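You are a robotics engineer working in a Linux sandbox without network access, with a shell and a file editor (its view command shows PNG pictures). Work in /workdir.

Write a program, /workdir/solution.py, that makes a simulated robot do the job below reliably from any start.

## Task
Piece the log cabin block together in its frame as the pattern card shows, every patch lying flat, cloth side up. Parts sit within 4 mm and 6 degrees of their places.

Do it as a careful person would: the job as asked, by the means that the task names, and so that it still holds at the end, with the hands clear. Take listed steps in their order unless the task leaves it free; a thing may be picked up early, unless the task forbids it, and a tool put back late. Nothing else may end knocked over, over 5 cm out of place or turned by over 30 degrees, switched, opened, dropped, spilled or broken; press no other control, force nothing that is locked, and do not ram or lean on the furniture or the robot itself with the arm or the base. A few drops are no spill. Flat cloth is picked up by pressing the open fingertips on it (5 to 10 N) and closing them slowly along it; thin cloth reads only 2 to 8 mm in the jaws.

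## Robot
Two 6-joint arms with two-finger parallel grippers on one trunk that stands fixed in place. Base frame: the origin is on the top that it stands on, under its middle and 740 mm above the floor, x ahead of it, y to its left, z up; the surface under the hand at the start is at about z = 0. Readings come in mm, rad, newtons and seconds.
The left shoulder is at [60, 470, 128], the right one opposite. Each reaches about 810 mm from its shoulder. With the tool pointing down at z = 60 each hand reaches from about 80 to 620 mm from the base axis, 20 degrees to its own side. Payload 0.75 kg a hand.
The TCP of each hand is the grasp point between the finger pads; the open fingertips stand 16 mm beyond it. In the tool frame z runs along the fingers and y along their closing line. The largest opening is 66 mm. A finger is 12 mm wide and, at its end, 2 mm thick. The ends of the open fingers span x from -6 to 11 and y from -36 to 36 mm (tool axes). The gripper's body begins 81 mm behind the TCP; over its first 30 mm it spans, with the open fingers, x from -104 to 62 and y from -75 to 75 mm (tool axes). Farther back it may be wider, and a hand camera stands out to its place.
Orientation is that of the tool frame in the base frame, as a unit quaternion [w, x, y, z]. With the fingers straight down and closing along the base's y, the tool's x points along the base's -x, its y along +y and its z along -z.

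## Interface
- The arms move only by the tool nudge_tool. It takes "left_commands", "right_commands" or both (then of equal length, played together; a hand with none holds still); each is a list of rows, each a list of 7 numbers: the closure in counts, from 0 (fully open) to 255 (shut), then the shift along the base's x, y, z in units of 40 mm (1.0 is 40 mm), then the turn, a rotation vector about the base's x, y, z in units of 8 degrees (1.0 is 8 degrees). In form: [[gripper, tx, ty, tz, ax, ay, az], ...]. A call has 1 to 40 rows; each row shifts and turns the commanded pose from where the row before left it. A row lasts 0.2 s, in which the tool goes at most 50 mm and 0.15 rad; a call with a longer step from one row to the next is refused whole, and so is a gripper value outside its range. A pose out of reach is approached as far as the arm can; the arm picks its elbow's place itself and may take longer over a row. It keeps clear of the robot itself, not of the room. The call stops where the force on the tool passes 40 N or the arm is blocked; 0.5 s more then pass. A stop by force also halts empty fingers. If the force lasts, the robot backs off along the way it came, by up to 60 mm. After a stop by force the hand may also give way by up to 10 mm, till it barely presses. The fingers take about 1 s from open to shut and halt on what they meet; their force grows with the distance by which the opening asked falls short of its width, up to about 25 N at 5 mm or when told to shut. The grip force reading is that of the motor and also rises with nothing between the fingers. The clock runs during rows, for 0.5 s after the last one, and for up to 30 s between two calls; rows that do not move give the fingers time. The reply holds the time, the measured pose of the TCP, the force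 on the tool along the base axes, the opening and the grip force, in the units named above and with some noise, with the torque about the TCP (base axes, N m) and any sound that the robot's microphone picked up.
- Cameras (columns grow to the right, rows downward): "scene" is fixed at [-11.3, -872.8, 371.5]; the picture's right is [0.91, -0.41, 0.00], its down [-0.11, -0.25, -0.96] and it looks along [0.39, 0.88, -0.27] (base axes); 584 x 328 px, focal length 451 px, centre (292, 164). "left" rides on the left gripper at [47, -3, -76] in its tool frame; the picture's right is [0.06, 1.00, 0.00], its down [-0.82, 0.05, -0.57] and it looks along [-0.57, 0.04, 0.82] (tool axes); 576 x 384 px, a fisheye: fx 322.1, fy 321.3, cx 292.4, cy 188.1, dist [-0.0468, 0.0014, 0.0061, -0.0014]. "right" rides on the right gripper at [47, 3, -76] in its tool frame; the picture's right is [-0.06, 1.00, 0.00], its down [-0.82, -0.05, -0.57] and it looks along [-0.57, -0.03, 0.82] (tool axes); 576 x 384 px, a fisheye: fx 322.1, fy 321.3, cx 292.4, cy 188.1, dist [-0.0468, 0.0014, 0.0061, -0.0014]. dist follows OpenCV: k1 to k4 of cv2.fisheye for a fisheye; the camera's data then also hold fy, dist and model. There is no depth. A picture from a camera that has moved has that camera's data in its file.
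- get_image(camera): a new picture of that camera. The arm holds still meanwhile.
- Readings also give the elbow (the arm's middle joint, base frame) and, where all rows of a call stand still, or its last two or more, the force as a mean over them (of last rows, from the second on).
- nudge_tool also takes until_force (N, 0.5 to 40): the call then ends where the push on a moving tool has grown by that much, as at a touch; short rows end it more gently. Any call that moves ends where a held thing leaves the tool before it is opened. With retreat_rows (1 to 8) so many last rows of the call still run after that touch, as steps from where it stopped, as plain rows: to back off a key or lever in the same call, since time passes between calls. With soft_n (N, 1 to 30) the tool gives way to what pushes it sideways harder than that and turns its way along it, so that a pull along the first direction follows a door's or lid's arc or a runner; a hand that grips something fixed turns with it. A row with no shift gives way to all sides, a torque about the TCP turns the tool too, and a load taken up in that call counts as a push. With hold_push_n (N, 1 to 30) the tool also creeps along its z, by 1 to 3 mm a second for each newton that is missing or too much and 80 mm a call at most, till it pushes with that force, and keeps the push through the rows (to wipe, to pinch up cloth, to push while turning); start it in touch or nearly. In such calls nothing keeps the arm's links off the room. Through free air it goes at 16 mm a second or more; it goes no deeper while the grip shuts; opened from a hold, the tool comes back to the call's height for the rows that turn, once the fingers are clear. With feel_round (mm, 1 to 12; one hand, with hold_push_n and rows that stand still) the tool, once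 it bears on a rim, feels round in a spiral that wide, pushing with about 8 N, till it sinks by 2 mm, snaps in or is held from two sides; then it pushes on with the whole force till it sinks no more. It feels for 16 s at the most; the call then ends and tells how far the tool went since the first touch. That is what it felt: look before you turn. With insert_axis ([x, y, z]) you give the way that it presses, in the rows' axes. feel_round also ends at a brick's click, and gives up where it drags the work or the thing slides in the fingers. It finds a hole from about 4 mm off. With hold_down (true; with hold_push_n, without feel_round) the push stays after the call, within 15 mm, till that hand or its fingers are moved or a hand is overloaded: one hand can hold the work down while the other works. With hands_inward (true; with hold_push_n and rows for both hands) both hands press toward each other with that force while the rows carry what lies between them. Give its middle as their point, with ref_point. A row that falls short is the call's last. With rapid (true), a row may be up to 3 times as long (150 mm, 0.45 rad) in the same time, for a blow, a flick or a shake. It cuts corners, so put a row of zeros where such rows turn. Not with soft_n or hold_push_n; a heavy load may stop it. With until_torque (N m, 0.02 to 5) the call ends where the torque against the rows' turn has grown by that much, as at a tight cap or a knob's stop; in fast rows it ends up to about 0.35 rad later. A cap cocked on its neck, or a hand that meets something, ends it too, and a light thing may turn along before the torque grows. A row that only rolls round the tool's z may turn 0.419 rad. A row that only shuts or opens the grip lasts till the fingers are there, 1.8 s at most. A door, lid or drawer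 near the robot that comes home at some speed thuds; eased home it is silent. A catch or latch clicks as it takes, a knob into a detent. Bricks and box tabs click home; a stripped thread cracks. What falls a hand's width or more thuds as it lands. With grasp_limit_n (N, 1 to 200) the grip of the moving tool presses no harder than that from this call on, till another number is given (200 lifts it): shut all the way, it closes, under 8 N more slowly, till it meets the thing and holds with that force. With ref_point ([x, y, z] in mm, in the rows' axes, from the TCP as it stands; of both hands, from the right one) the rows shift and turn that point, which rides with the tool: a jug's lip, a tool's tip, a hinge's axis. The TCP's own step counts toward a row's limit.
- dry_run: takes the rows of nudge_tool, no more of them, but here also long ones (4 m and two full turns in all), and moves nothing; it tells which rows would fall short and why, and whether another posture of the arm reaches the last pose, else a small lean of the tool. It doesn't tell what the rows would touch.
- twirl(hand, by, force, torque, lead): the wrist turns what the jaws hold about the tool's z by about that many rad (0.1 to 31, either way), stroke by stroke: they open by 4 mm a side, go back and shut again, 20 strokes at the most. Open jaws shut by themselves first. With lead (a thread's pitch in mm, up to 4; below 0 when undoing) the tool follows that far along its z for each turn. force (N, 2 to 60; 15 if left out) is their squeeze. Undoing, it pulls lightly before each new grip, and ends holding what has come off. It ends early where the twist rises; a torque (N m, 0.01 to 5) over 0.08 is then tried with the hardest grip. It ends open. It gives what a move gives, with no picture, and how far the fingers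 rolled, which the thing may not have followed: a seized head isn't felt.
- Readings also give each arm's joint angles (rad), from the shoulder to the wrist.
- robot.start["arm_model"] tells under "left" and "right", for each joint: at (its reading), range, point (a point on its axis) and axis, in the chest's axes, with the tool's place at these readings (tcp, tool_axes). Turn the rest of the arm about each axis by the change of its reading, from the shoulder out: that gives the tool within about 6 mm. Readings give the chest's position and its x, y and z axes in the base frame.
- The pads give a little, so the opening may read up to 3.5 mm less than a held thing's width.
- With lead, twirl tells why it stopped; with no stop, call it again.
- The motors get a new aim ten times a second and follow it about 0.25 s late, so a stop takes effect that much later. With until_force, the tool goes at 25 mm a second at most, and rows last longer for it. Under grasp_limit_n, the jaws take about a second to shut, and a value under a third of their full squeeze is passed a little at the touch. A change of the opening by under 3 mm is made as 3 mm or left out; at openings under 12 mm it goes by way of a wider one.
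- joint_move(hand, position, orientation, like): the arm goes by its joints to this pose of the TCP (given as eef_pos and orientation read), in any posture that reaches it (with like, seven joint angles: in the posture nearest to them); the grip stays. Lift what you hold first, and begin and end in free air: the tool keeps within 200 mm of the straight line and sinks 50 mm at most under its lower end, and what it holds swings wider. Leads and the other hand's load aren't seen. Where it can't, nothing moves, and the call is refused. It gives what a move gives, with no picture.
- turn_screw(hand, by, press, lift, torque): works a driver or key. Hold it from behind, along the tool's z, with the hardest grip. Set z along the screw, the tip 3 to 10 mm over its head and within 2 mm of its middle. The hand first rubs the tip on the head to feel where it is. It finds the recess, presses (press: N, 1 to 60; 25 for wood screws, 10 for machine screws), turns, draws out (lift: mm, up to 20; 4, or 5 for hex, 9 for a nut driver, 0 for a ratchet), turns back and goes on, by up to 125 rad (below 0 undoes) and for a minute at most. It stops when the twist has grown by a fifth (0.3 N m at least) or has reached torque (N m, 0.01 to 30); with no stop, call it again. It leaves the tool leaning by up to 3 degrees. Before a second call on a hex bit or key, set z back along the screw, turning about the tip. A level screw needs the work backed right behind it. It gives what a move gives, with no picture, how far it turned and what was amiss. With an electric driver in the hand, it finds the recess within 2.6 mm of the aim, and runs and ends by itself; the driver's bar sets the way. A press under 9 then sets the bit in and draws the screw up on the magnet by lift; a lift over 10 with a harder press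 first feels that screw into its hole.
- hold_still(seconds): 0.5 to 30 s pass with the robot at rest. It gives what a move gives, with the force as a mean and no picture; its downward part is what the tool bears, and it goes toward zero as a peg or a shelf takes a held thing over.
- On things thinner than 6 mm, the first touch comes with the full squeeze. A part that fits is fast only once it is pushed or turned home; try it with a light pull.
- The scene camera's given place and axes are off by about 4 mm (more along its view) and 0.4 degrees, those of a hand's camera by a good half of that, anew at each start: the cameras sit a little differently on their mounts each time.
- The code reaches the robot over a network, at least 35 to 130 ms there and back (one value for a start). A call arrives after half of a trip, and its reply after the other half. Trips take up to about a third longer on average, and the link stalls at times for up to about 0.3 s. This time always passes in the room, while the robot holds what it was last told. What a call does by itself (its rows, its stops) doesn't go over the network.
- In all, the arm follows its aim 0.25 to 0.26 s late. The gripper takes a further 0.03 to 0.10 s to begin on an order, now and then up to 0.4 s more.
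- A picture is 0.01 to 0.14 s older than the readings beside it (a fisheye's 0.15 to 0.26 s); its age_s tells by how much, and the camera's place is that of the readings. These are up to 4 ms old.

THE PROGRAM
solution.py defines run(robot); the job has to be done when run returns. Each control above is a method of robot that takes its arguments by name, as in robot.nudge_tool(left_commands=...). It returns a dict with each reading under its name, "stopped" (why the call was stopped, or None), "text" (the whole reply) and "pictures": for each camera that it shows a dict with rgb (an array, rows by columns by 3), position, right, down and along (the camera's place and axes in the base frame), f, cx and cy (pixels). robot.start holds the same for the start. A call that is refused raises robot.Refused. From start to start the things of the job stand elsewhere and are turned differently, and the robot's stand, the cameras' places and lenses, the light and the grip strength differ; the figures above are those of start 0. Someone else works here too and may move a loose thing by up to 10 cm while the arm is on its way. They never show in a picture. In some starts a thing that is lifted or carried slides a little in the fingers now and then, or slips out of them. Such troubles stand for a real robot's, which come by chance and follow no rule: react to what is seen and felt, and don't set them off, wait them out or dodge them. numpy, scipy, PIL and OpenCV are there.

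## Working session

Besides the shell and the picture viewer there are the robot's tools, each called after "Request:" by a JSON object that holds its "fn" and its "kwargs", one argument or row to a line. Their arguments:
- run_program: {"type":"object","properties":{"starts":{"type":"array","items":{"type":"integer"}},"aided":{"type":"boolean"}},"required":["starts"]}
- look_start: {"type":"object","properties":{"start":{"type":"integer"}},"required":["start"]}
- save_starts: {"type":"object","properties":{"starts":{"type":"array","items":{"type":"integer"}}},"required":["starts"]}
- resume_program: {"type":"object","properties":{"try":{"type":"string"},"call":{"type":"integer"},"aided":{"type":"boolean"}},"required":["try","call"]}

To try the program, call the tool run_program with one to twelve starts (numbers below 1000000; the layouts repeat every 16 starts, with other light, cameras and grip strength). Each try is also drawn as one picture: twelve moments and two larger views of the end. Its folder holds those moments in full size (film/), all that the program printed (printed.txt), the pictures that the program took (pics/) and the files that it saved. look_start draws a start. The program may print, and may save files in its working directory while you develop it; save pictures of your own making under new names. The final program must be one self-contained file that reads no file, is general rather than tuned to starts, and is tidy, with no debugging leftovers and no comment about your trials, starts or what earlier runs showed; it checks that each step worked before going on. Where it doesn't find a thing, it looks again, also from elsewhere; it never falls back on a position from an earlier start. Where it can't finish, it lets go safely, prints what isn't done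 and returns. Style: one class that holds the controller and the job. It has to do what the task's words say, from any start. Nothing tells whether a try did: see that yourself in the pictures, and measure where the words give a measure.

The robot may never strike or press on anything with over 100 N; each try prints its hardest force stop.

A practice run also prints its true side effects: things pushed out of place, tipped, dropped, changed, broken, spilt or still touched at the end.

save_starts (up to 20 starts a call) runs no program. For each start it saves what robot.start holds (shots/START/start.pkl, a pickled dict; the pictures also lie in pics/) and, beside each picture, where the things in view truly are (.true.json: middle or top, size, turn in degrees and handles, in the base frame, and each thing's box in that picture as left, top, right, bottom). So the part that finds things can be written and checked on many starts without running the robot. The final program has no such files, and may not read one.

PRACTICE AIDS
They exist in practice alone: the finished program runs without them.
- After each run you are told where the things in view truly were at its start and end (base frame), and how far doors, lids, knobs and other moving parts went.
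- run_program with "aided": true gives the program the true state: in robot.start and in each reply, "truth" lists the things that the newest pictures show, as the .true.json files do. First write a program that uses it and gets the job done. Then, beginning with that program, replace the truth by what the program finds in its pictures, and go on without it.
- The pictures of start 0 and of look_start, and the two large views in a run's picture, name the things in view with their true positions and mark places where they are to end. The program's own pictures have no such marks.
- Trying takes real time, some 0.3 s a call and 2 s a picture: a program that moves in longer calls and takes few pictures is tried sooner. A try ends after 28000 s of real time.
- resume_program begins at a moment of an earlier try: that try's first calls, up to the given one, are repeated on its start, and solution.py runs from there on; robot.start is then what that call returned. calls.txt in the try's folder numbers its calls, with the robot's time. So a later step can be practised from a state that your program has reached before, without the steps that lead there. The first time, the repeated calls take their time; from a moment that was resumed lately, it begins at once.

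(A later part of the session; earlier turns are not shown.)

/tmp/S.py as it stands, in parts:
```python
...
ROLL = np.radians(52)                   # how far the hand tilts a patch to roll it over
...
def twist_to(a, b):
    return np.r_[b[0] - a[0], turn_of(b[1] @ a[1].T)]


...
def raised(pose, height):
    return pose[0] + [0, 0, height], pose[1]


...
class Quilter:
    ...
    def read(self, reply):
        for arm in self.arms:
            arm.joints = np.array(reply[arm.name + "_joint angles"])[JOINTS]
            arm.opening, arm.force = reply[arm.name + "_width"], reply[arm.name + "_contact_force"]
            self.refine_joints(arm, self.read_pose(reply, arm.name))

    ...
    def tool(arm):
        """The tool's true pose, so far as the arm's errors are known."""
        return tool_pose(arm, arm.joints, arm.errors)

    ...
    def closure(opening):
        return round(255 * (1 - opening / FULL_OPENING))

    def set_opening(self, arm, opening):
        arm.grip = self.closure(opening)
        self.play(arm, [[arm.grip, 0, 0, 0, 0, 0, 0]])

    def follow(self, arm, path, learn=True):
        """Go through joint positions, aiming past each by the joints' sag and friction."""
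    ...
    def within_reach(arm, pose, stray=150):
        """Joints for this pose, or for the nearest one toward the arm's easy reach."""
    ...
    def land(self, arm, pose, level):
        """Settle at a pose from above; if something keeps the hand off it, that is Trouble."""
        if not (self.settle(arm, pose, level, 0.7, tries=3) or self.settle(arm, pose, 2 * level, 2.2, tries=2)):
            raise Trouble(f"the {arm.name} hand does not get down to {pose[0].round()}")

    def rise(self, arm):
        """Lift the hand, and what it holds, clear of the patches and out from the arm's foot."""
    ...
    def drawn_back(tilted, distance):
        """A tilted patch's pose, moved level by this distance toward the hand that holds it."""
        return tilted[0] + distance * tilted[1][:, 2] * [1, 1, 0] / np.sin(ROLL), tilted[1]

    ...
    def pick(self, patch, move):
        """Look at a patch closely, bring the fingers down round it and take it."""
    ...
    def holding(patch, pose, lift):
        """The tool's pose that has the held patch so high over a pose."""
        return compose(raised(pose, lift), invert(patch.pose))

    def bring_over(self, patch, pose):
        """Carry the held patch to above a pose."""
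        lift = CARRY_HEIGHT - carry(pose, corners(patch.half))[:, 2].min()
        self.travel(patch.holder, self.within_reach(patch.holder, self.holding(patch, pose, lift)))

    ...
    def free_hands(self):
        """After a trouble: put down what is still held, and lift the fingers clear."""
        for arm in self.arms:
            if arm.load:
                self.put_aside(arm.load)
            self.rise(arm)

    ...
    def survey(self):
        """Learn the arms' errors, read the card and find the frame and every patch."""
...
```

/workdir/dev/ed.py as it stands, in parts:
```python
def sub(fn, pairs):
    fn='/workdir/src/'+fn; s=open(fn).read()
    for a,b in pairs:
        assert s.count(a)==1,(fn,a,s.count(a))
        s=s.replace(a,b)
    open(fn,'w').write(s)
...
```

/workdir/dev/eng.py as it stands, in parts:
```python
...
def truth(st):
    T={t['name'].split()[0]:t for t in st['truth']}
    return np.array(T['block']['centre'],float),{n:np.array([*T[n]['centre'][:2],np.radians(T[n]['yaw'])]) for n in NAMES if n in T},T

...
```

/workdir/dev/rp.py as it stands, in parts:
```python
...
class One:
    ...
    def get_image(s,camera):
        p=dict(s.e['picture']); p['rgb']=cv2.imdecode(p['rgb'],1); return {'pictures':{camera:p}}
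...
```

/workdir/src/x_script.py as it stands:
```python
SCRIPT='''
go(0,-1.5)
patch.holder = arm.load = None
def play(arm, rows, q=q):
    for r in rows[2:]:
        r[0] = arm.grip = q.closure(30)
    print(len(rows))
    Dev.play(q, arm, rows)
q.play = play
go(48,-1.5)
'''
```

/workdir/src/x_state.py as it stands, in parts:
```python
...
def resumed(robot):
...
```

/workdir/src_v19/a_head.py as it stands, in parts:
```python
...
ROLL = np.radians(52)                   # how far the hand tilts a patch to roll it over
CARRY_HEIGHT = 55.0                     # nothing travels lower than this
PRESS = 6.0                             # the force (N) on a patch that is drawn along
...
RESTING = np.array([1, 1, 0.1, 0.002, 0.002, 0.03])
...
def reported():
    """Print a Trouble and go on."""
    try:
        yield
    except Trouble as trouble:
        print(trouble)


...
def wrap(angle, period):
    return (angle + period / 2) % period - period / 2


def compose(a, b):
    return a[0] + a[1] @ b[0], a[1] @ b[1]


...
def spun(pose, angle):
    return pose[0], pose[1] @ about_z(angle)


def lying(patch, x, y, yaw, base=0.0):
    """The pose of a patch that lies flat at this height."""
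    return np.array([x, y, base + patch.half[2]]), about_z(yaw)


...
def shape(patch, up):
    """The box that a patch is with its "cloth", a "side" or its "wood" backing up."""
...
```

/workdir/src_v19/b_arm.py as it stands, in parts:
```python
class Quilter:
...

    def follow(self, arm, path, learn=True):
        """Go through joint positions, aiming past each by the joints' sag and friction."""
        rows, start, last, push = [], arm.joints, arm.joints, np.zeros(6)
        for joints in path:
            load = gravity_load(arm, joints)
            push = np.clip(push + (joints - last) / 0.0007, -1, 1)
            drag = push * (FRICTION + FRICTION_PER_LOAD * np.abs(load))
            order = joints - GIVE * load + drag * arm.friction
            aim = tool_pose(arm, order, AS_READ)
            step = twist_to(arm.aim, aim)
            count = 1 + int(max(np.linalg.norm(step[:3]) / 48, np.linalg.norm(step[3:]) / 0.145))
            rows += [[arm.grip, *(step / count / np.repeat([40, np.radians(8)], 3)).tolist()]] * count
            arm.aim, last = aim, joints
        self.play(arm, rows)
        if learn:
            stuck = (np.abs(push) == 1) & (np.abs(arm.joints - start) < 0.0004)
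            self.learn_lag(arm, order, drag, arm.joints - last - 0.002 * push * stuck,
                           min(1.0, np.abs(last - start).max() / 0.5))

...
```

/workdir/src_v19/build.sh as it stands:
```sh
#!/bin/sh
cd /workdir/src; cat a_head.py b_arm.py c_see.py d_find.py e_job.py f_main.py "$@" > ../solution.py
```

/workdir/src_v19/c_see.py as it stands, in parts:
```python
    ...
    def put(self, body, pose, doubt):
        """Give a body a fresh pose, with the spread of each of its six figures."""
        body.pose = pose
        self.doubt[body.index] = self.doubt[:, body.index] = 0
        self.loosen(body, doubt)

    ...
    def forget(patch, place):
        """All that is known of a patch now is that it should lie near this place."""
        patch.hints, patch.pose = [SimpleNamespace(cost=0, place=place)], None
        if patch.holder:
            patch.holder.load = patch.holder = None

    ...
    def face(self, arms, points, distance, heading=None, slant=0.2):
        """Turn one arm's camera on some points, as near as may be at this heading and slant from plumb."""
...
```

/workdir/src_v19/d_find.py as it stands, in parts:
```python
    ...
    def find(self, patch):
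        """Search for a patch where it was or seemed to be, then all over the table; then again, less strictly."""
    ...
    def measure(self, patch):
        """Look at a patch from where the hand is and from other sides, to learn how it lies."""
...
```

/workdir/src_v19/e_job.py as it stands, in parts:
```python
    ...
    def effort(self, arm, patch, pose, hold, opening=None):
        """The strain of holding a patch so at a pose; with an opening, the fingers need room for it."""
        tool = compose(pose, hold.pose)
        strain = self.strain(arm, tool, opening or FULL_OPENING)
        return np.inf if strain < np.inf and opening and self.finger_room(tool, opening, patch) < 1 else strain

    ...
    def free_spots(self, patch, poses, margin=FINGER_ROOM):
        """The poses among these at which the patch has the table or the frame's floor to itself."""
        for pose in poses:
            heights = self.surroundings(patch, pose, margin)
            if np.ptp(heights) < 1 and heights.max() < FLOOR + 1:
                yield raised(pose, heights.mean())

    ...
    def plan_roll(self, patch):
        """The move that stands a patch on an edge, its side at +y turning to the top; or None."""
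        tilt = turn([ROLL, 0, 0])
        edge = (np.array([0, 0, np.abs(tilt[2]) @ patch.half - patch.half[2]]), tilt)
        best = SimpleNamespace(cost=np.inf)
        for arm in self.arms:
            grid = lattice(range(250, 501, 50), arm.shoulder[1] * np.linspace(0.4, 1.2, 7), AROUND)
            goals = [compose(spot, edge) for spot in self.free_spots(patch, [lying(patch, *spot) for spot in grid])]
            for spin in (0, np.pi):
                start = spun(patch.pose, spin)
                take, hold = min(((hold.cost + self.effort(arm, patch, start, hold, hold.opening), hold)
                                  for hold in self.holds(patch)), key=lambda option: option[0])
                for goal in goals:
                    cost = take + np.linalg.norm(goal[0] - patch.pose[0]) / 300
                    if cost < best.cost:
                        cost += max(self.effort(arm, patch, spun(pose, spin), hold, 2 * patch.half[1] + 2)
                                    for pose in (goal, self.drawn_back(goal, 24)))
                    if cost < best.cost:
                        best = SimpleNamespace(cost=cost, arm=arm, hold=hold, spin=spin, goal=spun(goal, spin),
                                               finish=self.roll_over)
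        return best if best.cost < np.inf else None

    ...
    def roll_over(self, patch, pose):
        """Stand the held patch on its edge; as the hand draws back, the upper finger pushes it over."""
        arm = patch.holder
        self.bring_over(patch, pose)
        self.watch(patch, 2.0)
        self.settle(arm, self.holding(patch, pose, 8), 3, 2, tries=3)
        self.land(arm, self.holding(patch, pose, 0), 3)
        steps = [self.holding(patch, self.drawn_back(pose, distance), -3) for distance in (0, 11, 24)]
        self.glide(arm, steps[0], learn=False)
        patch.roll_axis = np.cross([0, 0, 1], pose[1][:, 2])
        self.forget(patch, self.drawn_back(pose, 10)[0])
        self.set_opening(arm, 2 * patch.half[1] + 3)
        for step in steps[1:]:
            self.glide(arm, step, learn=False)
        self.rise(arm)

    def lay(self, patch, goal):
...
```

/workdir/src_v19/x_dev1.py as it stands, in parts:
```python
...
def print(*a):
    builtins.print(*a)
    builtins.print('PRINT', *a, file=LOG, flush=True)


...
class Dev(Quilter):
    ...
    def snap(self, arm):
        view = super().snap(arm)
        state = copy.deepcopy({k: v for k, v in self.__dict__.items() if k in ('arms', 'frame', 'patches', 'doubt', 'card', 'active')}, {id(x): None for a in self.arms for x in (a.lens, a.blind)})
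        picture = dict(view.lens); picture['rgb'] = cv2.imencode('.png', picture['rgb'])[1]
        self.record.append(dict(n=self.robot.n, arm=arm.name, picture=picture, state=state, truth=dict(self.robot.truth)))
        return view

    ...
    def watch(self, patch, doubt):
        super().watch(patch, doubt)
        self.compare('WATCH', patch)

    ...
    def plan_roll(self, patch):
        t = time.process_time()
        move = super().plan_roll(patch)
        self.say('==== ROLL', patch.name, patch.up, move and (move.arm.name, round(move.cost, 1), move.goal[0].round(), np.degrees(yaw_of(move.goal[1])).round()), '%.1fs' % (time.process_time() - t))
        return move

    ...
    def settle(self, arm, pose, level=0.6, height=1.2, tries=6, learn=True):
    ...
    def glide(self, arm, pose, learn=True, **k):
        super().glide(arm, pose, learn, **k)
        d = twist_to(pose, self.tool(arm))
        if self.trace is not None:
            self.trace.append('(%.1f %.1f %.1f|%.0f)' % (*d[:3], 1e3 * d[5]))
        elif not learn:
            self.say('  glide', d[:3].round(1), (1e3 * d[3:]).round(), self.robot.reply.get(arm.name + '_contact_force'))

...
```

```bash
cd /workdir/dev; python3 mkstate.py 044_start128 173; cat > ../src/x_run12.py <<'P'


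def run(robot):
    global GRIP_DEPTH
    q = resumed(robot)
    P = {p.name: p for p in q.patches}
    q.read(robot.start)
    patch = P['brown']
    patch.unsure = False
    GRIP_DEPTH = DEPTH
    move = q.plan_roll(patch)
    arm = move.arm
    q.pick(patch, move)
    pose = move.goal
    q.bring_over(patch, pose)
    q.watch(patch, 2.0)
    print('held', patch.pose[0])
    def show(what):
        q.robot.get_image(camera=arm.name)
        t = q.robot.truth[patch.name]
        d = twist_to(q.holding(held, pose, 0), q.tool(arm))[:3]
        print(what, 'hand u %.1f z %.1f' % (d @ u, d[2]), 'open', arm.opening, 'F', np.round([np.array(arm.force) @ u, arm.force[2]], 1), 'patch u %.1f z %.0f tilt %s' % ((np.array(t['centre']) - c0) @ u, t['centre'][2], 180 - t['tilt']))
    held = SimpleNamespace(pose=patch.pose)
    u = pose[1][:, 2] * [1, 1, 0] / np.sin(ROLL)
    c0 = np.array(q.robot.truth[patch.name]['centre'])
    q.settle(arm, q.holding(patch, pose, 8), 3, 2, tries=3)
    q.land(arm, q.holding(patch, pose, 0), 3)
    show('landed')
    def go(d, z):
        q.glide(arm, q.holding(held, q.drawn_back(pose, d), z), learn=False)
        show('go %s %s' % (d, z))
    def op(w):
        patch.holder = arm.load = None
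        q.set_opening(arm, 27 + w)
        show('open %s' % w)
    exec(SCRIPT)
    q.rise(arm)
    show('risen')
P
cd ../src; printf "DEPTH=13\nSCRIPT='go(0,-1); op(2); go(4,-1); go(8,-1); go(12,-1); go(18,-1); go(28,-1)'\n" > x_script.py; ./build.sh x_dev1.py x_state.py x_script.py x_run12.py; sed -n 171,175p ../runs/044_start128/calls.txt
```

```text
173
171 402.1 s nudge_tool
172 403.1 s nudge_tool
173 403.4 s get_image
174 408.6 s nudge_tool
175 408.9 s get_image
```

Request:
{"fn": "resume_program", "kwargs": {
  "try": "044_start128",
  "call": 173,
  "aided": true
}}

```text
start 128: the program crashed; ended at 403 s after 0 calls; force stops 0; side effects: none; picture: runs/051_start128/film.png
truly, at the start (base frame, mm): red patch square middle [516.0, -73.0, 9.0], turned -160.0 degrees; cream patch square middle [390.0, -148.0, 9.0], turned 84.0 degrees; yellow patch strip middle [220.0, 389.0, 9.0], turned 78.0 degrees; green patch strip middle [499.0, -381.0, 9.0], turned -113.0 degrees; teal patch strip middle [531.0, -273.0, 9.0], turned -98.0 degrees; pink patch strip middle [525.0, 365.0, 9.0], turned -39.0 degrees; white patch strip middle [439.0, -254.0, 9.0], turned 38.0 degrees; blue patch strip middle [372.0, 520.0, 9.0], turned -153.0 degrees; purple patch strip middle [531.0, 208.0, 9.0], turned 91.0 degrees; orange patch strip middle [256.0, -180.0, 9.0], turned -30.0 degrees; beige patch strip middle [363.0, 319.0, 9.0], turned -30.0 degrees; brown patch strip middle [269.0, -359.0, 9.0], turned 177.0 degrees; black patch strip middle [261.0, 176.0, 9.0], turned 2.0 degrees; block frame middle [360.0, 5.0, 9.0], turned -90.0 degrees; pattern card middle [676.0, 16.0, 133.0], turned -90.0 degrees
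truly, at the end (base frame, mm): red patch square middle [516.0, -73.0, 9.0], turned -160.0 degrees; cream patch square middle [390.0, -148.0, 9.0], turned 84.0 degrees; yellow patch strip middle [220.0, 389.0, 9.0], turned 78.0 degrees; green patch strip middle [499.0, -381.0, 9.0], turned -113.0 degrees; teal patch strip middle [531.0, -273.0, 9.0], turned -98.0 degrees; pink patch strip middle [525.0, 365.0, 9.0], turned -39.0 degrees; white patch strip middle [439.0, -254.0, 9.0], turned 38.0 degrees; blue patch strip middle [372.0, 520.0, 9.0], turned -153.0 degrees; purple patch strip middle [531.0, 208.0, 9.0], turned 91.0 degrees; orange patch strip middle [256.0, -180.0, 9.0], turned -29.0 degrees; beige patch strip middle [363.0, 319.0, 9.0], turned -30.0 degrees; brown patch strip middle [245.0, -242.0, 9.0], turned 178.0 degrees; black patch strip middle [275.0, 5.0, 17.0], turned -90.0 degrees; block frame middle [360.0, 4.0, 9.0], turned -90.0 degrees
Traceback (most recent call last):
  File "solution.py", line 2021, in run
    arm = move.arm
          ^^^^^^^^
AttributeError: 'NoneType' object has no attribute 'arm'
```

```bash
cd /workdir/src; python3 - <<'P'
s=open('x_run12.py').read()
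s=s.replace("""    GRIP_DEPTH = DEPTH
    move = q.plan_roll(patch)
""","""    move = q.plan_roll(patch)
    move.hold.pose = raised(move.hold.pose, GRIP_DEPTH - DEPTH)
    GRIP_DEPTH = DEPTH
""")
open('x_run12.py','w').write(s)
P
./build.sh x_dev1.py x_state.py x_script.py x_run12.py
```

```text
(no output)
```

Request:
{"fn": "resume_program", "kwargs": {
  "try": "044_start128",
  "call": 173,
  "aided": true
}}

```text
start 128: the program ran to its end; ended at 438 s after 31 calls; force stops 0; side effects: none; picture: runs/052_start128/film.png
truly, at the start (base frame, mm): red patch square middle [516.0, -73.0, 9.0], turned -160.0 degrees; cream patch square middle [390.0, -148.0, 9.0], turned 84.0 degrees; yellow patch strip middle [220.0, 389.0, 9.0], turned 78.0 degrees; green patch strip middle [499.0, -381.0, 9.0], turned -113.0 degrees; teal patch strip middle [531.0, -273.0, 9.0], turned -98.0 degrees; pink patch strip middle [525.0, 365.0, 9.0], turned -39.0 degrees; white patch strip middle [439.0, -254.0, 9.0], turned 38.0 degrees; blue patch strip middle [372.0, 520.0, 9.0], turned -153.0 degrees; purple patch strip middle [531.0, 208.0, 9.0], turned 91.0 degrees; orange patch strip middle [256.0, -180.0, 9.0], turned -30.0 degrees; beige patch strip middle [363.0, 319.0, 9.0], turned -30.0 degrees; brown patch strip middle [269.0, -359.0, 9.0], turned 177.0 degrees; black patch strip middle [261.0, 176.0, 9.0], turned 2.0 degrees; block frame middle [360.0, 5.0, 9.0], turned -90.0 degrees; pattern card middle [676.0, 16.0, 133.0], turned -90.0 degrees
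truly, at the end (base frame, mm): red patch square middle [516.0, -73.0, 9.0], turned -160.0 degrees; cream patch square middle [390.0, -148.0, 9.0], turned 84.0 degrees; yellow patch strip middle [220.0, 389.0, 9.0], turned 78.0 degrees; green patch strip middle [499.0, -381.0, 9.0], turned -113.0 degrees; teal patch strip middle [531.0, -273.0, 9.0], turned -98.0 degrees; pink patch strip middle [525.0, 365.0, 9.0], turned -39.0 degrees; white patch strip middle [439.0, -254.0, 9.0], turned 38.0 degrees; blue patch strip middle [372.0, 520.0, 9.0], turned -153.0 degrees; purple patch strip middle [531.0, 208.0, 9.0], turned 91.0 degrees; orange patch strip middle [256.0, -180.0, 9.0], turned -29.0 degrees; beige patch strip middle [363.0, 319.0, 9.0], turned -30.0 degrees; brown patch strip middle [239.0, -307.0, 9.0], turned -151.0 degrees; black patch strip middle [275.0, 5.0, 17.0], turned -90.0 degrees; block frame middle [360.0, 4.0, 9.0], turned -90.0 degrees
held [ 1.13  0.07 11.2 ]
landed hand u -0.8 z -0.3 open 25.9 F [1.3 1. ] patch u 0.7 z 16 tilt 51
go 0 -1 hand u -0.5 z -0.9 open 25.9 F [0.7 2.3] patch u 1.2 z 16 tilt 51
open 2 hand u -1.7 z -0.3 open 28.5 F [-1.9  3.9] patch u -9.1 z 9 tilt 0
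go 4 -1 hand u -1.2 z -0.5 open 28.5 F [-2.6  2.4] patch u -9.1 z 9 tilt 0
go 8 -1 hand u 3.8 z -0.0 open 28.5 F [-3.5  2.6] patch u -9.1 z 9 tilt 0
go 12 -1 hand u 6.1 z -0.3 open 28.1 F [-3.9  5. ] patch u -9.1 z 9 tilt 0
go 18 -1 hand u 12.1 z -0.4 open 28.5 F [-4.2  3.2] patch u -9.1 z 9 tilt 0
go 28 -1 hand u 22.2 z -0.4 open 28.5 F [-3.4  4.3] patch u -9.1 z 9 tilt 0
risen hand u 19.6 z 54.4 open 28.9 F [-0.7 -2.3] patch u -9.1 z 9 tilt 0
```

```bash
cd /workdir/dev; python3 mkstate.py 044_start128 184; cd ../src; cat > x_script.py <<'P'
SCRIPT='''
go(0,-1.5)
patch.holder = arm.load = None
def play(arm, rows, q=q):
    for r in rows[2:]:
        r[0] = arm.grip = q.closure(31)
    Dev.play(q, arm, rows)
q.play = play
q.follow(arm, [q.within_reach(arm, q.holding(held, q.drawn_back(pose, d), -1.5)) for d in (24, 48, 72, 84)], False)
del q.play
show('swept')
'''
P
./build.sh x_dev1.py x_state.py x_script.py x_run11.py
```

```text
184
```

Request:
{"fn": "resume_program", "kwargs": {
  "try": "044_start128",
  "call": 184,
  "aided": true
}}

```text
start 128: the program ran to its end; ended at 431 s after 10 calls; force stops 0; side effects: none; picture: runs/053_start128/film.png
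truly, at the start (base frame, mm): red patch square middle [516.0, -73.0, 9.0], turned -160.0 degrees; cream patch square middle [390.0, -148.0, 9.0], turned 84.0 degrees; yellow patch strip middle [220.0, 389.0, 9.0], turned 78.0 degrees; green patch strip middle [499.0, -381.0, 9.0], turned -113.0 degrees; teal patch strip middle [531.0, -273.0, 9.0], turned -98.0 degrees; pink patch strip middle [525.0, 365.0, 9.0], turned -39.0 degrees; white patch strip middle [439.0, -254.0, 9.0], turned 38.0 degrees; blue patch strip middle [372.0, 520.0, 9.0], turned -153.0 degrees; purple patch strip middle [531.0, 208.0, 9.0], turned 91.0 degrees; orange patch strip middle [256.0, -180.0, 9.0], turned -30.0 degrees; beige patch strip middle [363.0, 319.0, 9.0], turned -30.0 degrees; brown patch strip middle [269.0, -359.0, 9.0], turned 177.0 degrees; black patch strip middle [261.0, 176.0, 9.0], turned 2.0 degrees; block frame middle [360.0, 5.0, 9.0], turned -90.0 degrees; pattern card middle [676.0, 16.0, 133.0], turned -90.0 degrees
truly, at the end (base frame, mm): red patch square middle [516.0, -73.0, 9.0], turned -160.0 degrees; cream patch square middle [390.0, -148.0, 9.0], turned 84.0 degrees; yellow patch strip middle [220.0, 389.0, 9.0], turned 78.0 degrees; green patch strip middle [499.0, -381.0, 9.0], turned -113.0 degrees; teal patch strip middle [531.0, -273.0, 9.0], turned -98.0 degrees; pink patch strip middle [525.0, 365.0, 9.0], turned -39.0 degrees; white patch strip middle [439.0, -254.0, 9.0], turned 38.0 degrees; blue patch strip middle [372.0, 520.0, 9.0], turned -153.0 degrees; purple patch strip middle [531.0, 208.0, 9.0], turned 91.0 degrees; orange patch strip middle [256.0, -180.0, 9.0], turned -29.0 degrees; beige patch strip middle [363.0,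 319.0, 9.0], turned -30.0 degrees; brown patch strip middle [265.0, -349.0, 14.0], turned -150.0 degrees; black patch strip middle [275.0, 5.0, 17.0], turned -90.0 degrees; block frame middle [360.0, 4.0, 9.0], turned -90.0 degrees
landed hand u 0.7 z 0.1 open 25.9 F [0.5 0.4] patch u 1.4 z 17 tilt 52
go 0 -1.5 hand u -1.0 z -0.9 open 25.9 F [-1.1  1.5] patch u -0.5 z 16 tilt 52
swept hand u 81.8 z -1.6 open 31.1 F [-1.9  0.6] patch u 39.8 z 14 tilt 90
risen hand u 79.5 z 53.1 open 31.1 F [-0.7 -2.3] patch u 39.8 z 14 tilt 90
```

```bash
cd /workdir; grep -n 'roll_axis\|drawn_back\|last_seen\|def free_spots\|free_spots(' src/[a-g]_*.py; sed -n '/def forget/,/^$/p;/def lose/,/^$/p;/def find/,/^$/p;/def identify/,/^$/p;/def guesses/,/^$/p;/def search/,/^$/p' src/c_see.py src/d_find.py; sed -n '/^def shape/,/^$/p;/^def lying/,/^$/p;/^def spun/,/^$/p' src/a_head.py
```

```text
src/b_arm.py:44:            roll_axis=np.zeros(3),  # about which axis it was last rolled over
src/d_find.py:241:                + 0.15 * (up == "side" and patch.pose[1][:, 0] @ patch.roll_axis < 0))
src/d_find.py:273:            vars(patch).update(shape(patch, best.up), roll_axis=np.zeros(3))
src/d_find.py:317:        for flat in self.free_spots(patch, [lying(patch, *position[:2], yaw_of(axes))], margin=(5, 5, 0)):
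src/e_job.py:70:    def free_spots(self, patch, poses, margin=FINGER_ROOM):
src/e_job.py:81:        return list(self.free_spots(patch, [pose for pose in poses if abs(pose[0][1]) < 140]))
src/e_job.py:102:    def drawn_back(tilted, distance):
src/e_job.py:113:            goals = [compose(spot, edge) for spot in self.free_spots(patch, [lying(patch, *spot) for spot in grid])]
src/e_job.py:122:                                    for pose in (goal, self.drawn_back(goal, 24)))
src/e_job.py:279:        steps = [self.holding(patch, self.drawn_back(pose, distance), -3) for distance in (0, 11, 24)]
src/e_job.py:281:        patch.roll_axis = np.cross([0, 0, 1], pose[1][:, 2])
src/e_job.py:282:        self.forget(patch, self.drawn_back(pose, 10)[0])
    def forget(patch, place):
        """All that is known of a patch now is that it should lie near this place."""
        patch.hints, patch.pose = [SimpleNamespace(cost=0, place=place)], None
        if patch.holder:
            patch.holder.load = patch.holder = None

    def lose(self, patch, why):
        """Give up a patch's pose, and the step that needed it."""
        self.forget(patch, self.pose_of(patch)[0])
        raise Trouble(f"the {patch.name} patch {why}")

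    def find_fingertips(self, view):
        """Learn from the open fingertips' outline how the camera sits on the hand."""
        arm, spans = view.arm, np.linspace(0.15, 0.85, 20)
        edges = TIP_EDGES[:, :1] + spans[:, None] * (TIP_EDGES[:, 1:] - TIP_EDGES[:, :1])
        edges = edges.reshape(-1, 5, 3) + [0, arm.opening / 2, 0]
        points = np.concatenate([edges[:, ::-1], edges * [1, -1, 1]])
        due = np.array([np.tile(share * view.table, (len(points), 1)) for share in (0.2, 1)])
        mount, prior = np.zeros(6), np.diag(ARM_DOUBT[MOUNT] ** -2.0)
        for spread in (8, 5, 3, 2, 1.5, 1):
            camera = shifted(arm.mount, mount)
            pixels = project(view.lens, camera, points)
            offsets, likeness, _ = colour_steps(view.image, 0 * view.hidden, pixels, due,
                                                np.ones(due.shape[:2], bool), 20)
            miss, trust = nearest_steps(offsets, likeness, np.full(len(points), spread))
            slopes = -self.edge_slopes(view, camera, points[:, 2], normals_of(pixels), camera[0])
            weighted = slopes.T * trust / spread ** 2
            sureness = weighted @ slopes + prior
            mount += np.linalg.solve(sureness, weighted @ miss - prior @ mount)
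        if trust.mean() < 0.6:
            return False
        index = slice(arm.index.start + MOUNT.start, arm.index.start + MOUNT.stop)
        arm.errors[MOUNT], self.doubt[index, index] = mount, np.linalg.inv(sureness)
        return True

    def find_frame(self, arm):
        """Look over the middle of the table till the frame shows."""
        for heading, (x, y) in itertools.product((-1.0, 0.7), ((350, 0), (350, 140), (350, -140), (220, 0))):
            score, pose = self.sight_frame(self.snap(self.face([arm], np.array([x, y, 0]), 380, heading, 0.3)))
            if score > 0.55:
                return self.put(self.frame, pose, (40, 40, 0.1, 0.001, 0.001, 0.2))
        raise Trouble("the frame is not found")

    def guesses(self, view, patch, point, ruled_out=()):
        """For each way up, the likeliest first: how unlike the patch the best place near a point is, and the pose."""
        def bias(places):
            cost = np.hypot(*(places - point)[:, :2].T) / 500
            for pose in ruled_out:
                cost += (np.abs(carry(invert(pose), places))[:, :2] < (patch.half[0] + 5, 12)).all(1)
            return cost

    def identify(self, patch, point, veer, limit):
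        """Look at a place from three sides, and take up the trial that these views bear out best."""
        views = [self.snap(self.face(self.arms, point, 220 + patch.half[0], veer + step, 0.35))
                 for step in (-2.1, 0, 2.1)]
        best = SimpleNamespace(cost=np.inf)
        for trial in self.trials(patch, point, views):
            best = min(best, trial, key=by_cost)
            if best.up == "cloth" and best.cost < 0.15:
                break
        if best.cost < limit:
            vars(patch).update(shape(patch, best.up), roll_axis=np.zeros(3))
            self.put(patch, best.pose, 0)
            with reported():
                self.measure(patch)
        return patch.pose is not None

    def find(self, patch):
        """Search for a patch where it was or seemed to be, then all over the table; then again, less strictly."""
        hints = sorted(patch.hints, key=by_cost)[:2]
        for veer, gate, limit in ((0.0, 1.0, 0.45), (1.0, 1.3, 0.56)):
            for hint in hints:
                if self.identify(patch, hint.place, veer, limit):
                    return
            for station in STATIONS:
                view = self.snap(self.face(self.arms, station, 380, 2 * veer or None))
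                guess = self.guesses(view, patch, station)[0]
                if guess.cost < gate and self.identify(patch, guess.pose[0], veer, limit):
                    return
        patch.hints, patch.tries = hints, patch.tries + 8
        raise Trouble(f"the {patch.name} patch is not found")

def spun(pose, angle):
    return pose[0], pose[1] @ about_z(angle)

def lying(patch, x, y, yaw, base=0.0):
    """The pose of a patch that lies flat at this height."""
    return np.array([x, y, base + patch.half[2]]), about_z(yaw)

def shape(patch, up):
    """The box that a patch is with its "cloth", a "side" or its "wood" backing up."""
    section = (THICK, WIDTH) if up == "side" else (WIDTH, THICK)
    colours = painted(patch.cloth)
    colours[4] = WOOD_COLOUR
    colours = colours[{"cloth": [0, 1, 2, 3, 4, 5], "side": [0, 1, 4, 5, 3, 2], "wood": [0, 1, 3, 2, 5, 4]}[up]]
    return dict(up=up, half=np.array([patch.cells * PITCH - 1, *section]) / 2, colours=colours,
                bevel=BEVEL + [0, BACKING / 2 * (up == "side"), 0],
                faint=up == "cloth" and np.allclose(patch.cloth, TABLE_COLOUR, atol=0.15))
```

```bash
cd /workdir/dev; cat ed.py; python3 - <<'P'
from ed import sub
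sub('a_head.py',[("""CARRY_HEIGHT = 55.0 ""","""SWEEP = (-36, -12, 12, 36)              # and where it has it, row by row, as it sweeps it along
CARRY_HEIGHT = 55.0 """)])
sub('b_arm.py',[('''    def follow(self, arm, path, learn=True):
        """Go through joint positions, aiming past each by the joints' sag and friction."""''','''    def follow(self, arm, path, learn=True, opening=None):
        """Go through joint positions, aiming past each by the joints' sag and friction; open on the last row."""'''),
("""            arm.aim, last = aim, joints
        self.play(arm, rows)
""","""            arm.aim, last = aim, joints
        if opening:
            arm.grip = rows[-1][0] = self.closure(opening)
        self.play(arm, rows)
""")])
sub('e_job.py',[("""            goals = [compose(spot, edge) for spot in self.free_spots(patch, [lying(patch, *spot) for spot in grid])]
""","""            lanes = self.free_spots(patch, [lying(patch, *spot) for spot in grid], (7, SWEEP[-1] + 4, 0))
            goals = [compose(lane, edge) for lane in lanes]
"""),
("""                        cost += max(self.effort(arm, patch, spun(pose, spin), hold, 2 * patch.half[1] + 2)
                                    for pose in (goal, self.drawn_back(goal, 24)))
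""","""                        cost += max(self.effort(arm, patch, spun(self.drawn_back(goal, distance), spin), hold,
                                                2 * patch.half[1] + 2) for distance in SWEEP)
"""),
('''        """Stand the held patch on its edge; as the hand draws back, the upper finger pushes it over."""
        arm = patch.holder
        self.bring_over(patch, pose)
        self.watch(patch, 2.0)
        self.settle(arm, self.holding(patch, pose, 8), 3, 2, tries=3)
        self.land(arm, self.holding(patch, pose, 0), 3)
        steps = [self.holding(patch, self.drawn_back(pose, distance), -3) for distance in (0, 11, 24)]
        self.glide(arm, steps[0], learn=False)
        patch.roll_axis = np.cross([0, 0, 1], pose[1][:, 2])
        self.forget(patch, self.drawn_back(pose, 10)[0])
        self.set_opening(arm, 2 * patch.half[1] + 3)
        for step in steps[1:]:
            self.glide(arm, step, learn=False)
        self.rise(arm)
''','''        """Sweep the held patch along on its edge and let go on the way: the edge catches, and it tips over."""
        arm, lane = patch.holder, [self.drawn_back(pose, distance) for distance in SWEEP]
        self.bring_over(patch, lane[0])
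        self.watch(patch, 2.0)
        self.settle(arm, self.holding(patch, lane[0], 8), 3, 2, tries=3)
        self.land(arm, self.holding(patch, lane[0], 0), 3)
        path = [self.within_reach(arm, self.holding(patch, spot, -1.5)) for spot in lane[1:]]
        patch.roll_axis = np.cross([0, 0, 1], pose[1][:, 2])
        self.forget(patch, pose[0])
        self.follow(arm, path, learn=False, opening=2 * patch.half[1] + 4)
        self.rise(arm)
''')])
P
cat > ../src/x_run13.py <<'P'


def run(robot):
    q = Dev(robot)
    P = {p.name: p for p in q.patches}
    try:
        q.survey()
        names = sorted(P, key=lambda n: (P[n].pose[0][1] * 7.3) % 1)
        names = [n for n in names if P[n].pose[0][1] > 0][:2] + [n for n in names if P[n].pose[0][1] < 0][:2]
        for name in names:
            patch, text = P[name], ''
            for k in range(4):
                with reported():
                    q.free_hands()
                    if patch.pose is None:
                        q.find(patch)
                    if patch.unsure:
                        q.measure(patch)
                    t0 = q.robot.truth[name]['tilt']
                    move = q.plan_roll(patch)
                    if move is None:
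                        text += ' noplan'
                        break
                    arm = move.arm
                    q.pick(patch, move)
                    q.roll_over(patch, move.goal)
                    place = move.goal[0]
                    view = q.snap(q.face(q.arms, place, 260))
                    t = q.robot.truth[name]
                    u = move.goal[1][:, 2] * [1, 1, 0] / np.sin(ROLL)
                    text += ' | %s %d>%d u%.0f' % (arm.name[0], t0, t['tilt'], (t['centre'] - place) @ u)
                    up = {0: 'cloth', 1: 'side', 2: 'wood'}[round(t['tilt'] / 90)]
                    was = patch.up
                    vars(patch).update(shape(patch, up))
                    yaw = np.radians(t['yaw'])
                    axis = patch.roll_axis
                    yaw = np.arctan2(axis[1], axis[0]) + wrap(yaw - np.arctan2(axis[1], axis[0]), np.pi / 2 if patch.cells == 1 else np.pi)
                    want_wood = up == 'side' and was == 'cloth'
                    # the pose has the face that is to come up at +y
                    if up == 'side':
                        yaw += 0 if was != 'side' else 0
                        if was == 'cloth':
                            patch.colours = patch.colours[[0, 1, 3, 2, 4, 5]]
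                    q.put(patch, lying(patch, t['centre'][0] + 2, t['centre'][1], yaw), 4 * RESTING)
                    patch.unsure = False
            print(name, text)
    except Exception:
        print(traceback.format_exc())
    finally:
        pickle.dump(q.record[-1:], open('log.pkl', 'wb'))
P
cd ../src; sed -n '/def put(/,/^$/p;/def face(/,/^$/p' c_see.py d_find.py; sed -n 232,246p d_find.py; ./build.sh x_dev1.py x_run13.py
```

```text
def sub(fn, pairs):
    fn='/workdir/src/'+fn; s=open(fn).read()
    for a,b in pairs:
        assert s.count(a)==1,(fn,a,s.count(a))
        s=s.replace(a,b)
    open(fn,'w').write(s)
def between(fn, a, b, new):
    fn='/workdir/src/'+fn; s=open(fn).read()
    assert s.count(a)==1,(fn,a,s.count(a))
    i=s.index(a); j=s.index(b,i+1) if b else len(s)
    open(fn,'w').write(s[:i]+new+s[j:])
    def put(self, body, pose, doubt):
        """Give a body a fresh pose, with the spread of each of its six figures."""
        body.pose = pose
        self.doubt[body.index] = self.doubt[:, body.index] = 0
        self.loosen(body, doubt)

    def face(self, arms, points, distance, heading=None, slant=0.2):
        """Turn one arm's camera on some points, as near as may be at this heading and slant from plumb."""
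        points, choices = np.atleast_2d(points), []
        for arm, yaw, lean, share, gaze in itertools.product(
                arms, np.radians(range(0, 360, 15)), np.radians(range(-30, 50, 10)), (1, 0.8), GAZES[:len(points)]):
            axes = tool_axes(yaw, lean)
            pose = (points.mean(0) - axes @ (share * distance * gaze + arm.mount[0]), axes)
            joints = joints_for(arm, pose)
            if joints is not None and carry(pose, hand_hull(FULL_OPENING))[:, 2].min() > CARRY_HEIGHT:
                pixels = project(arm.lens, compose(pose, arm.mount), points)
                cost = (3 * abs(np.arccos(-(axes @ gaze)[2]) - slant) + 2 * (1 - share)
                        + 0.5 * self.strain(arm, pose, FULL_OPENING, 30) + 0.2 * np.abs(joints - arm.joints).max()
                        + (0 if heading is None else abs(wrap(yaw - heading, 2 * np.pi)))
                        + 1.5 * (arm is not self.active) + 5 * sample(arm.blind, pixels, borderValue=1).mean())
                choices.append((cost, arm, joints))
        cost, arm, joints = min(choices, key=lambda choice: choice[0], default=(np.inf, None, None))
        if cost == np.inf:
            raise Trouble(f"no camera can face {points.mean(0).round()}")
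        self.take_turn(arm)
        arm.grip = 0
        self.travel(arm, joints)
        return arm

            patch.pose = shifted(patch.pose, fit.change[patch.index])
            self.doubt[patch.index, patch.index] = fit.doubt[patch.index, patch.index]
            shares += [share for share in fit.support.get(patch.name, []) if share is not None]
        bottom = carry(patch.pose, lattice(np.linspace(-1, 1, 9), (-1, 0, 1), -1) * (patch.half - [4, 4, 0]))
        gaps = bottom[:, 2] - self.heights(bottom, patch, patch.pose[0][2])
        gains, weights = np.transpose([(0, 0.5)] + [face for view in views for face in self.evidence(view, patch)])
        cost = (RARITY[up] + 1 - sum(shares) / max(len(shares), 6) - 0.5 * np.average(gains, weights=weights)
                + 0.04 * min(np.maximum(-gaps - 2, 0).mean(), 8) + 0.01 * max(gaps.min() - 3, 0)
                + 0.4 * np.mean([self.print_belies(view, patch) for view in views])
                + 0.15 * (up == "side" and patch.pose[1][:, 0] @ patch.roll_axis < 0))
        pose, patch.pose = patch.pose, None
        return SimpleNamespace(cost=cost, up=up, pose=pose)

    def trials(self, patch, point, views):
        """Try a patch in its slot and wherever the views suggest; on its side it may face either way, and lean."""
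```

Request:
{"fn": "run_program", "kwargs": {
  "starts": [302,128,93,305],
  "aided": true
}}

```text
start 302: the program ran to its end; ended at 596 s after 314 calls; force stops 0; side effects: none; picture: runs/054_start302/film.png
truly, at the start (base frame, mm): red patch square middle [319.0, 252.0, 9.0], turned 90.0 degrees; cream patch square middle [414.0, -275.0, 9.0], turned -62.0 degrees; yellow patch strip middle [405.0, 419.0, 9.0], turned -98.0 degrees; green patch strip middle [418.0, -195.0, 9.0], turned 60.0 degrees; teal patch strip middle [247.0, -408.0, 9.0], turned -165.0 degrees; pink patch strip middle [465.0, 179.0, 9.0], turned -156.0 degrees; white patch strip middle [189.0, 22.0, 9.0], turned -70.0 degrees; blue patch strip middle [277.0, 451.0, 9.0], turned -155.0 degrees; purple patch strip middle [481.0, 317.0, 9.0], turned -173.0 degrees; orange patch strip middle [518.0, -411.0, 9.0], turned 177.0 degrees; beige patch strip middle [196.0, 293.0, 9.0], turned -45.0 degrees; brown patch strip middle [146.0, -148.0, 9.0], turned -30.0 degrees; black patch strip middle [229.0, 173.0, 9.0], turned -2.0 degrees; block frame middle [360.0, 5.0, 9.0], turned -90.0 degrees; pattern card middle [663.0, 18.0, 133.0], turned -89.0 degrees
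truly, at the end (base frame, mm): red patch square middle [319.0, 252.0, 9.0], turned 90.0 degrees; cream patch square middle [393.0, -251.0, 9.0], turned -65.0 degrees; yellow patch strip middle [405.0, 419.0, 9.0], turned -98.0 degrees; green patch strip middle [418.0, -195.0, 9.0], turned 60.0 degrees; teal patch strip middle [247.0, -408.0, 9.0], turned -165.0 degrees; pink patch strip middle [342.0, 312.0, 9.0], turned -119.0 degrees; white patch strip middle [189.0, 22.0, 9.0], turned -70.0 degrees; blue patch strip middle [320.0, 512.0, 9.0], turned -161.0 degrees; purple patch strip middle [508.0, 309.0, 9.0], turned -167.0 degrees; orange patch strip middle [492.0, -446.0, 9.0], turned 180.0 degrees; beige patch strip middle [196.0, 293.0, 9.0], turned -45.0 degrees; brown patch strip middle [146.0, -148.0, 9.0], turned -30.0 degrees; black patch strip middle [229.0, 173.0, 9.0], turned -2.0 degrees; block frame middle [360.0, 5.0, 9.0], turned -90.0 degrees; pattern card middle [663.0, 18.0, 133.0], turned -89.0 degrees
the blue patch is not where it was
the blue patch slipped out of the fingers
blue  | l 0>90 u31 | l 90>180 u-0
the pink patch slipped out of the fingers
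the left arm fell short of [493. 204. 172.]
pink  | l 0>90 u-11 | l 90>180 u-6
the orange patch slipped out of the fingers
orange  | r 90>0 u-3 | r 0>90 u11 | r 90>180 u-8
cream  | r 0>90 u-5 | r 90>180 u-0 | r 180>90 u-4 | r 90>0 u-3

start 128: the program ran to its end; ended at 595 s after 302 calls; force stops 0; side effects: none; picture: runs/054_start128/film.png
truly, at the start (base frame, mm): red patch square middle [516.0, -73.0, 9.0], turned -160.0 degrees; cream patch square middle [390.0, -148.0, 9.0], turned 84.0 degrees; yellow patch strip middle [220.0, 389.0, 9.0], turned 78.0 degrees; green patch strip middle [499.0, -381.0, 9.0], turned -113.0 degrees; teal patch strip middle [531.0, -273.0, 9.0], turned -98.0 degrees; pink patch strip middle [525.0, 365.0, 9.0], turned -39.0 degrees; white patch strip middle [439.0, -254.0, 9.0], turned 38.0 degrees; blue patch strip middle [372.0, 520.0, 9.0], turned -153.0 degrees; purple patch strip middle [531.0, 208.0, 9.0], turned 91.0 degrees; orange patch strip middle [256.0, -180.0, 9.0], turned -30.0 degrees; beige patch strip middle [363.0, 319.0, 9.0], turned -30.0 degrees; brown patch strip middle [269.0, -359.0, 9.0], turned 177.0 degrees; black patch strip middle [261.0, 176.0, 9.0], turned 2.0 degrees; block frame middle [360.0, 5.0, 9.0], turned -90.0 degrees; pattern card middle [676.0, 16.0, 133.0], turned -90.0 degrees
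truly, at the end (base frame, mm): red patch square middle [523.0, 22.0, 9.0], turned -159.0 degrees; cream patch square middle [390.0, -148.0, 9.0], turned 84.0 degrees; yellow patch strip middle [252.0, 438.0, 9.0], turned 149.0 degrees; green patch strip middle [495.0, -377.0, 9.0], turned -180.0 degrees; teal patch strip middle [531.0, -273.0, 9.0], turned -98.0 degrees; pink patch strip middle [525.0, 365.0, 9.0], turned -39.0 degrees; white patch strip middle [439.0, -254.0, 9.0], turned 38.0 degrees; blue patch strip middle [386.0, 542.0, 9.0], turned -154.0 degrees; purple patch strip middle [391.0, 449.0, 9.0], turned 28.0 degrees; orange patch strip middle [256.0, -180.0, 9.0], turned -30.0 degrees; beige patch strip middle [363.0, 319.0, 9.0], turned -30.0 degrees; brown patch strip middle [269.0, -359.0, 9.0], turned 177.0 degrees; black patch strip middle [261.0, 176.0, 9.0], turned 2.0 degrees; block frame middle [360.0, 5.0, 9.0], turned -90.0 degrees; pattern card middle [676.0, 16.0, 133.0], turned -90.0 degrees
the purple patch slipped out of the fingers
purple  | l 9>90 u13 | l 90>180 u-3 | l 180>180 u-14
yellow  | l 0>90 u8 | l 90>180 u-2 | l 180>90 u7 | l 90>0 u1
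green  | r 0>90 u8 | r 90>180 u8 | r 180>90 u12 | r 90>0 u1
the red patch is not where it was
red  noplan

start 93: the program ran to its end; ended at 630 s after 345 calls; force stops 0; side effects: none; picture: runs/054_start93/film.png
truly, at the start (base frame, mm): red patch square middle [494.0, 415.0, 9.0], turned 77.0 degrees; cream patch square middle [478.0, -344.0, 9.0], turned -155.0 degrees; yellow patch strip middle [635.0, 363.0, 9.0], turned -143.0 degrees; green patch strip middle [589.0, -212.0, 9.0], turned -90.0 degrees; teal patch strip middle [484.0, -221.0, 9.0], turned 16.0 degrees; pink patch strip middle [339.0, 426.0, 9.0], turned -17.0 degrees; white patch strip middle [426.0, -144.0, 9.0], turned 177.0 degrees; blue patch strip middle [225.0, 471.0, 9.0], turned -106.0 degrees; purple patch strip middle [436.0, 292.0, 9.0], turned 44.0 degrees; orange patch strip middle [284.0, -323.0, 9.0], turned -29.0 degrees; beige patch strip middle [262.0, 309.0, 9.0], turned -145.0 degrees; brown patch strip middle [155.0, -150.0, 9.0], turned 177.0 degrees; black patch strip middle [240.0, 172.0, 9.0], turned 172.0 degrees; block frame middle [360.0, 5.0, 9.0], turned -90.0 degrees; pattern card middle [612.0, 80.0, 133.0], turned -89.0 degrees
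truly, at the end (base frame, mm): red patch square middle [496.0, 451.0, 9.0], turned -89.0 degrees; cream patch square middle [497.0, -372.0, 9.0], turned 176.0 degrees; yellow patch strip middle [635.0, 363.0, 9.0], turned -143.0 degrees; green patch strip middle [589.0, -212.0, 9.0], turned -90.0 degrees; teal patch strip middle [498.0, -250.0, 14.0], turned 28.0 degrees; pink patch strip middle [339.0, 426.0, 9.0], turned -17.0 degrees; white patch strip middle [426.0, -144.0, 9.0], turned 177.0 degrees; blue patch strip middle [225.0, 471.0, 9.0], turned -106.0 degrees; purple patch strip middle [436.0, 292.0, 9.0], turned 44.0 degrees; orange patch strip middle [284.0, -323.0, 9.0], turned -29.0 degrees; beige patch strip middle [298.0, 314.0, 9.0], turned 31.0 degrees; brown patch strip middle [155.0, -150.0, 9.0], turned 177.0 degrees; black patch strip middle [240.0, 172.0, 9.0], turned 172.0 degrees; block frame middle [360.0, 5.0, 9.0], turned -90.0 degrees; pattern card middle [612.0, 80.0, 133.0], turned -89.0 degrees
red  | l 0>90 u6 | l 90>180 u5 | l 180>90 u1 | l 90>0 u12
the beige patch slipped out of the fingers
beige  | l 0>90 u-0 | l 0>90 u4 | l 90>180 u-2
cream  | r 0>90 u0 | r 90>180 u-8 | r 180>90 u5 | r 90>0 u-4
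teal  | r 0>90 u-8 | r 90>180 u8 | r 180>0 u21 | r 0>90 u-2

start 305: the program ran to its end; ended at 637 s after 352 calls; force stops 0; side effects: none; picture: runs/054_start305/film.png
truly, at the start (base frame, mm): red patch square middle [397.0, 136.0, 9.0], turned -163.0 degrees; cream patch square middle [248.0, -490.0, 9.0], turned 178.0 degrees; yellow patch strip middle [477.0, 89.0, 9.0], turned -42.0 degrees; green patch strip middle [329.0, -507.0, 9.0], turned -2.0 degrees; teal patch strip middle [449.0, -271.0, 9.0], turned 76.0 degrees; pink patch strip middle [384.0, 367.0, 9.0], turned 5.0 degrees; white patch strip middle [298.0, -247.0, 9.0], turned -3.0 degrees; blue patch strip middle [240.0, 196.0, 9.0], turned 133.0 degrees; purple patch strip middle [213.0, 335.0, 9.0], turned -29.0 degrees; orange patch strip middle [511.0, -489.0, 9.0], turned -105.0 degrees; beige patch strip middle [430.0, 248.0, 9.0], turned -14.0 degrees; brown patch strip middle [276.0, -348.0, 9.0], turned -14.0 degrees; black patch strip middle [261.0, 63.0, 9.0], turned -3.0 degrees; peg board middle [335.0, 830.0, 12.0], turned -90.0 degrees
truly, at the end (base frame, mm): red patch square middle [397.0, 136.0, 9.0], turned -163.0 degrees; cream patch square middle [243.0, -506.0, 9.0], turned 175.0 degrees; yellow patch strip middle [335.0, 186.0, 9.0], turned -90.0 degrees; green patch strip middle [342.0, -499.0, 9.0], turned -33.0 degrees; teal patch strip middle [449.0, -271.0, 9.0], turned 76.0 degrees; pink patch strip middle [384.0, 367.0, 9.0], turned 5.0 degrees; white patch strip middle [298.0, -247.0, 9.0], turned -3.0 degrees; blue patch strip middle [258.0, 193.0, 9.0], turned -92.0 degrees; purple patch strip middle [213.0, 335.0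, 9.0], turned -29.0 degrees; orange patch strip middle [511.0, -489.0, 9.0], turned -105.0 degrees; beige patch strip middle [430.0, 248.0, 9.0], turned -14.0 degrees; brown patch strip middle [276.0, -348.0, 9.0], turned -14.0 degrees; black patch strip middle [261.0, 63.0, 9.0], turned -3.0 degrees; block frame middle [360.0, -95.0, 9.0], turned -90.0 degrees; peg board middle [335.0, 830.0, 12.0], turned -90.0 degrees
yellow  | l 0>90 u-1 | l 90>180 u-0 | l 180>90 u11 | l 90>0 u-15
the blue patch is not where it was
blue  | l 0>90 u12 | l 90>180 u4 | l 180>180 u-8
the right arm stopped in row 3 (right hand): the arm was blocked (forearm on something outside); the commanded pose is now the measured one
cream  | r 0>90 u-6 | r 90>180 u1 | r 180>90 u-1
the green patch is not where it was
green  | r 0>90 u-5 | r 90>141 u-39 | r 141>180 u-2
```

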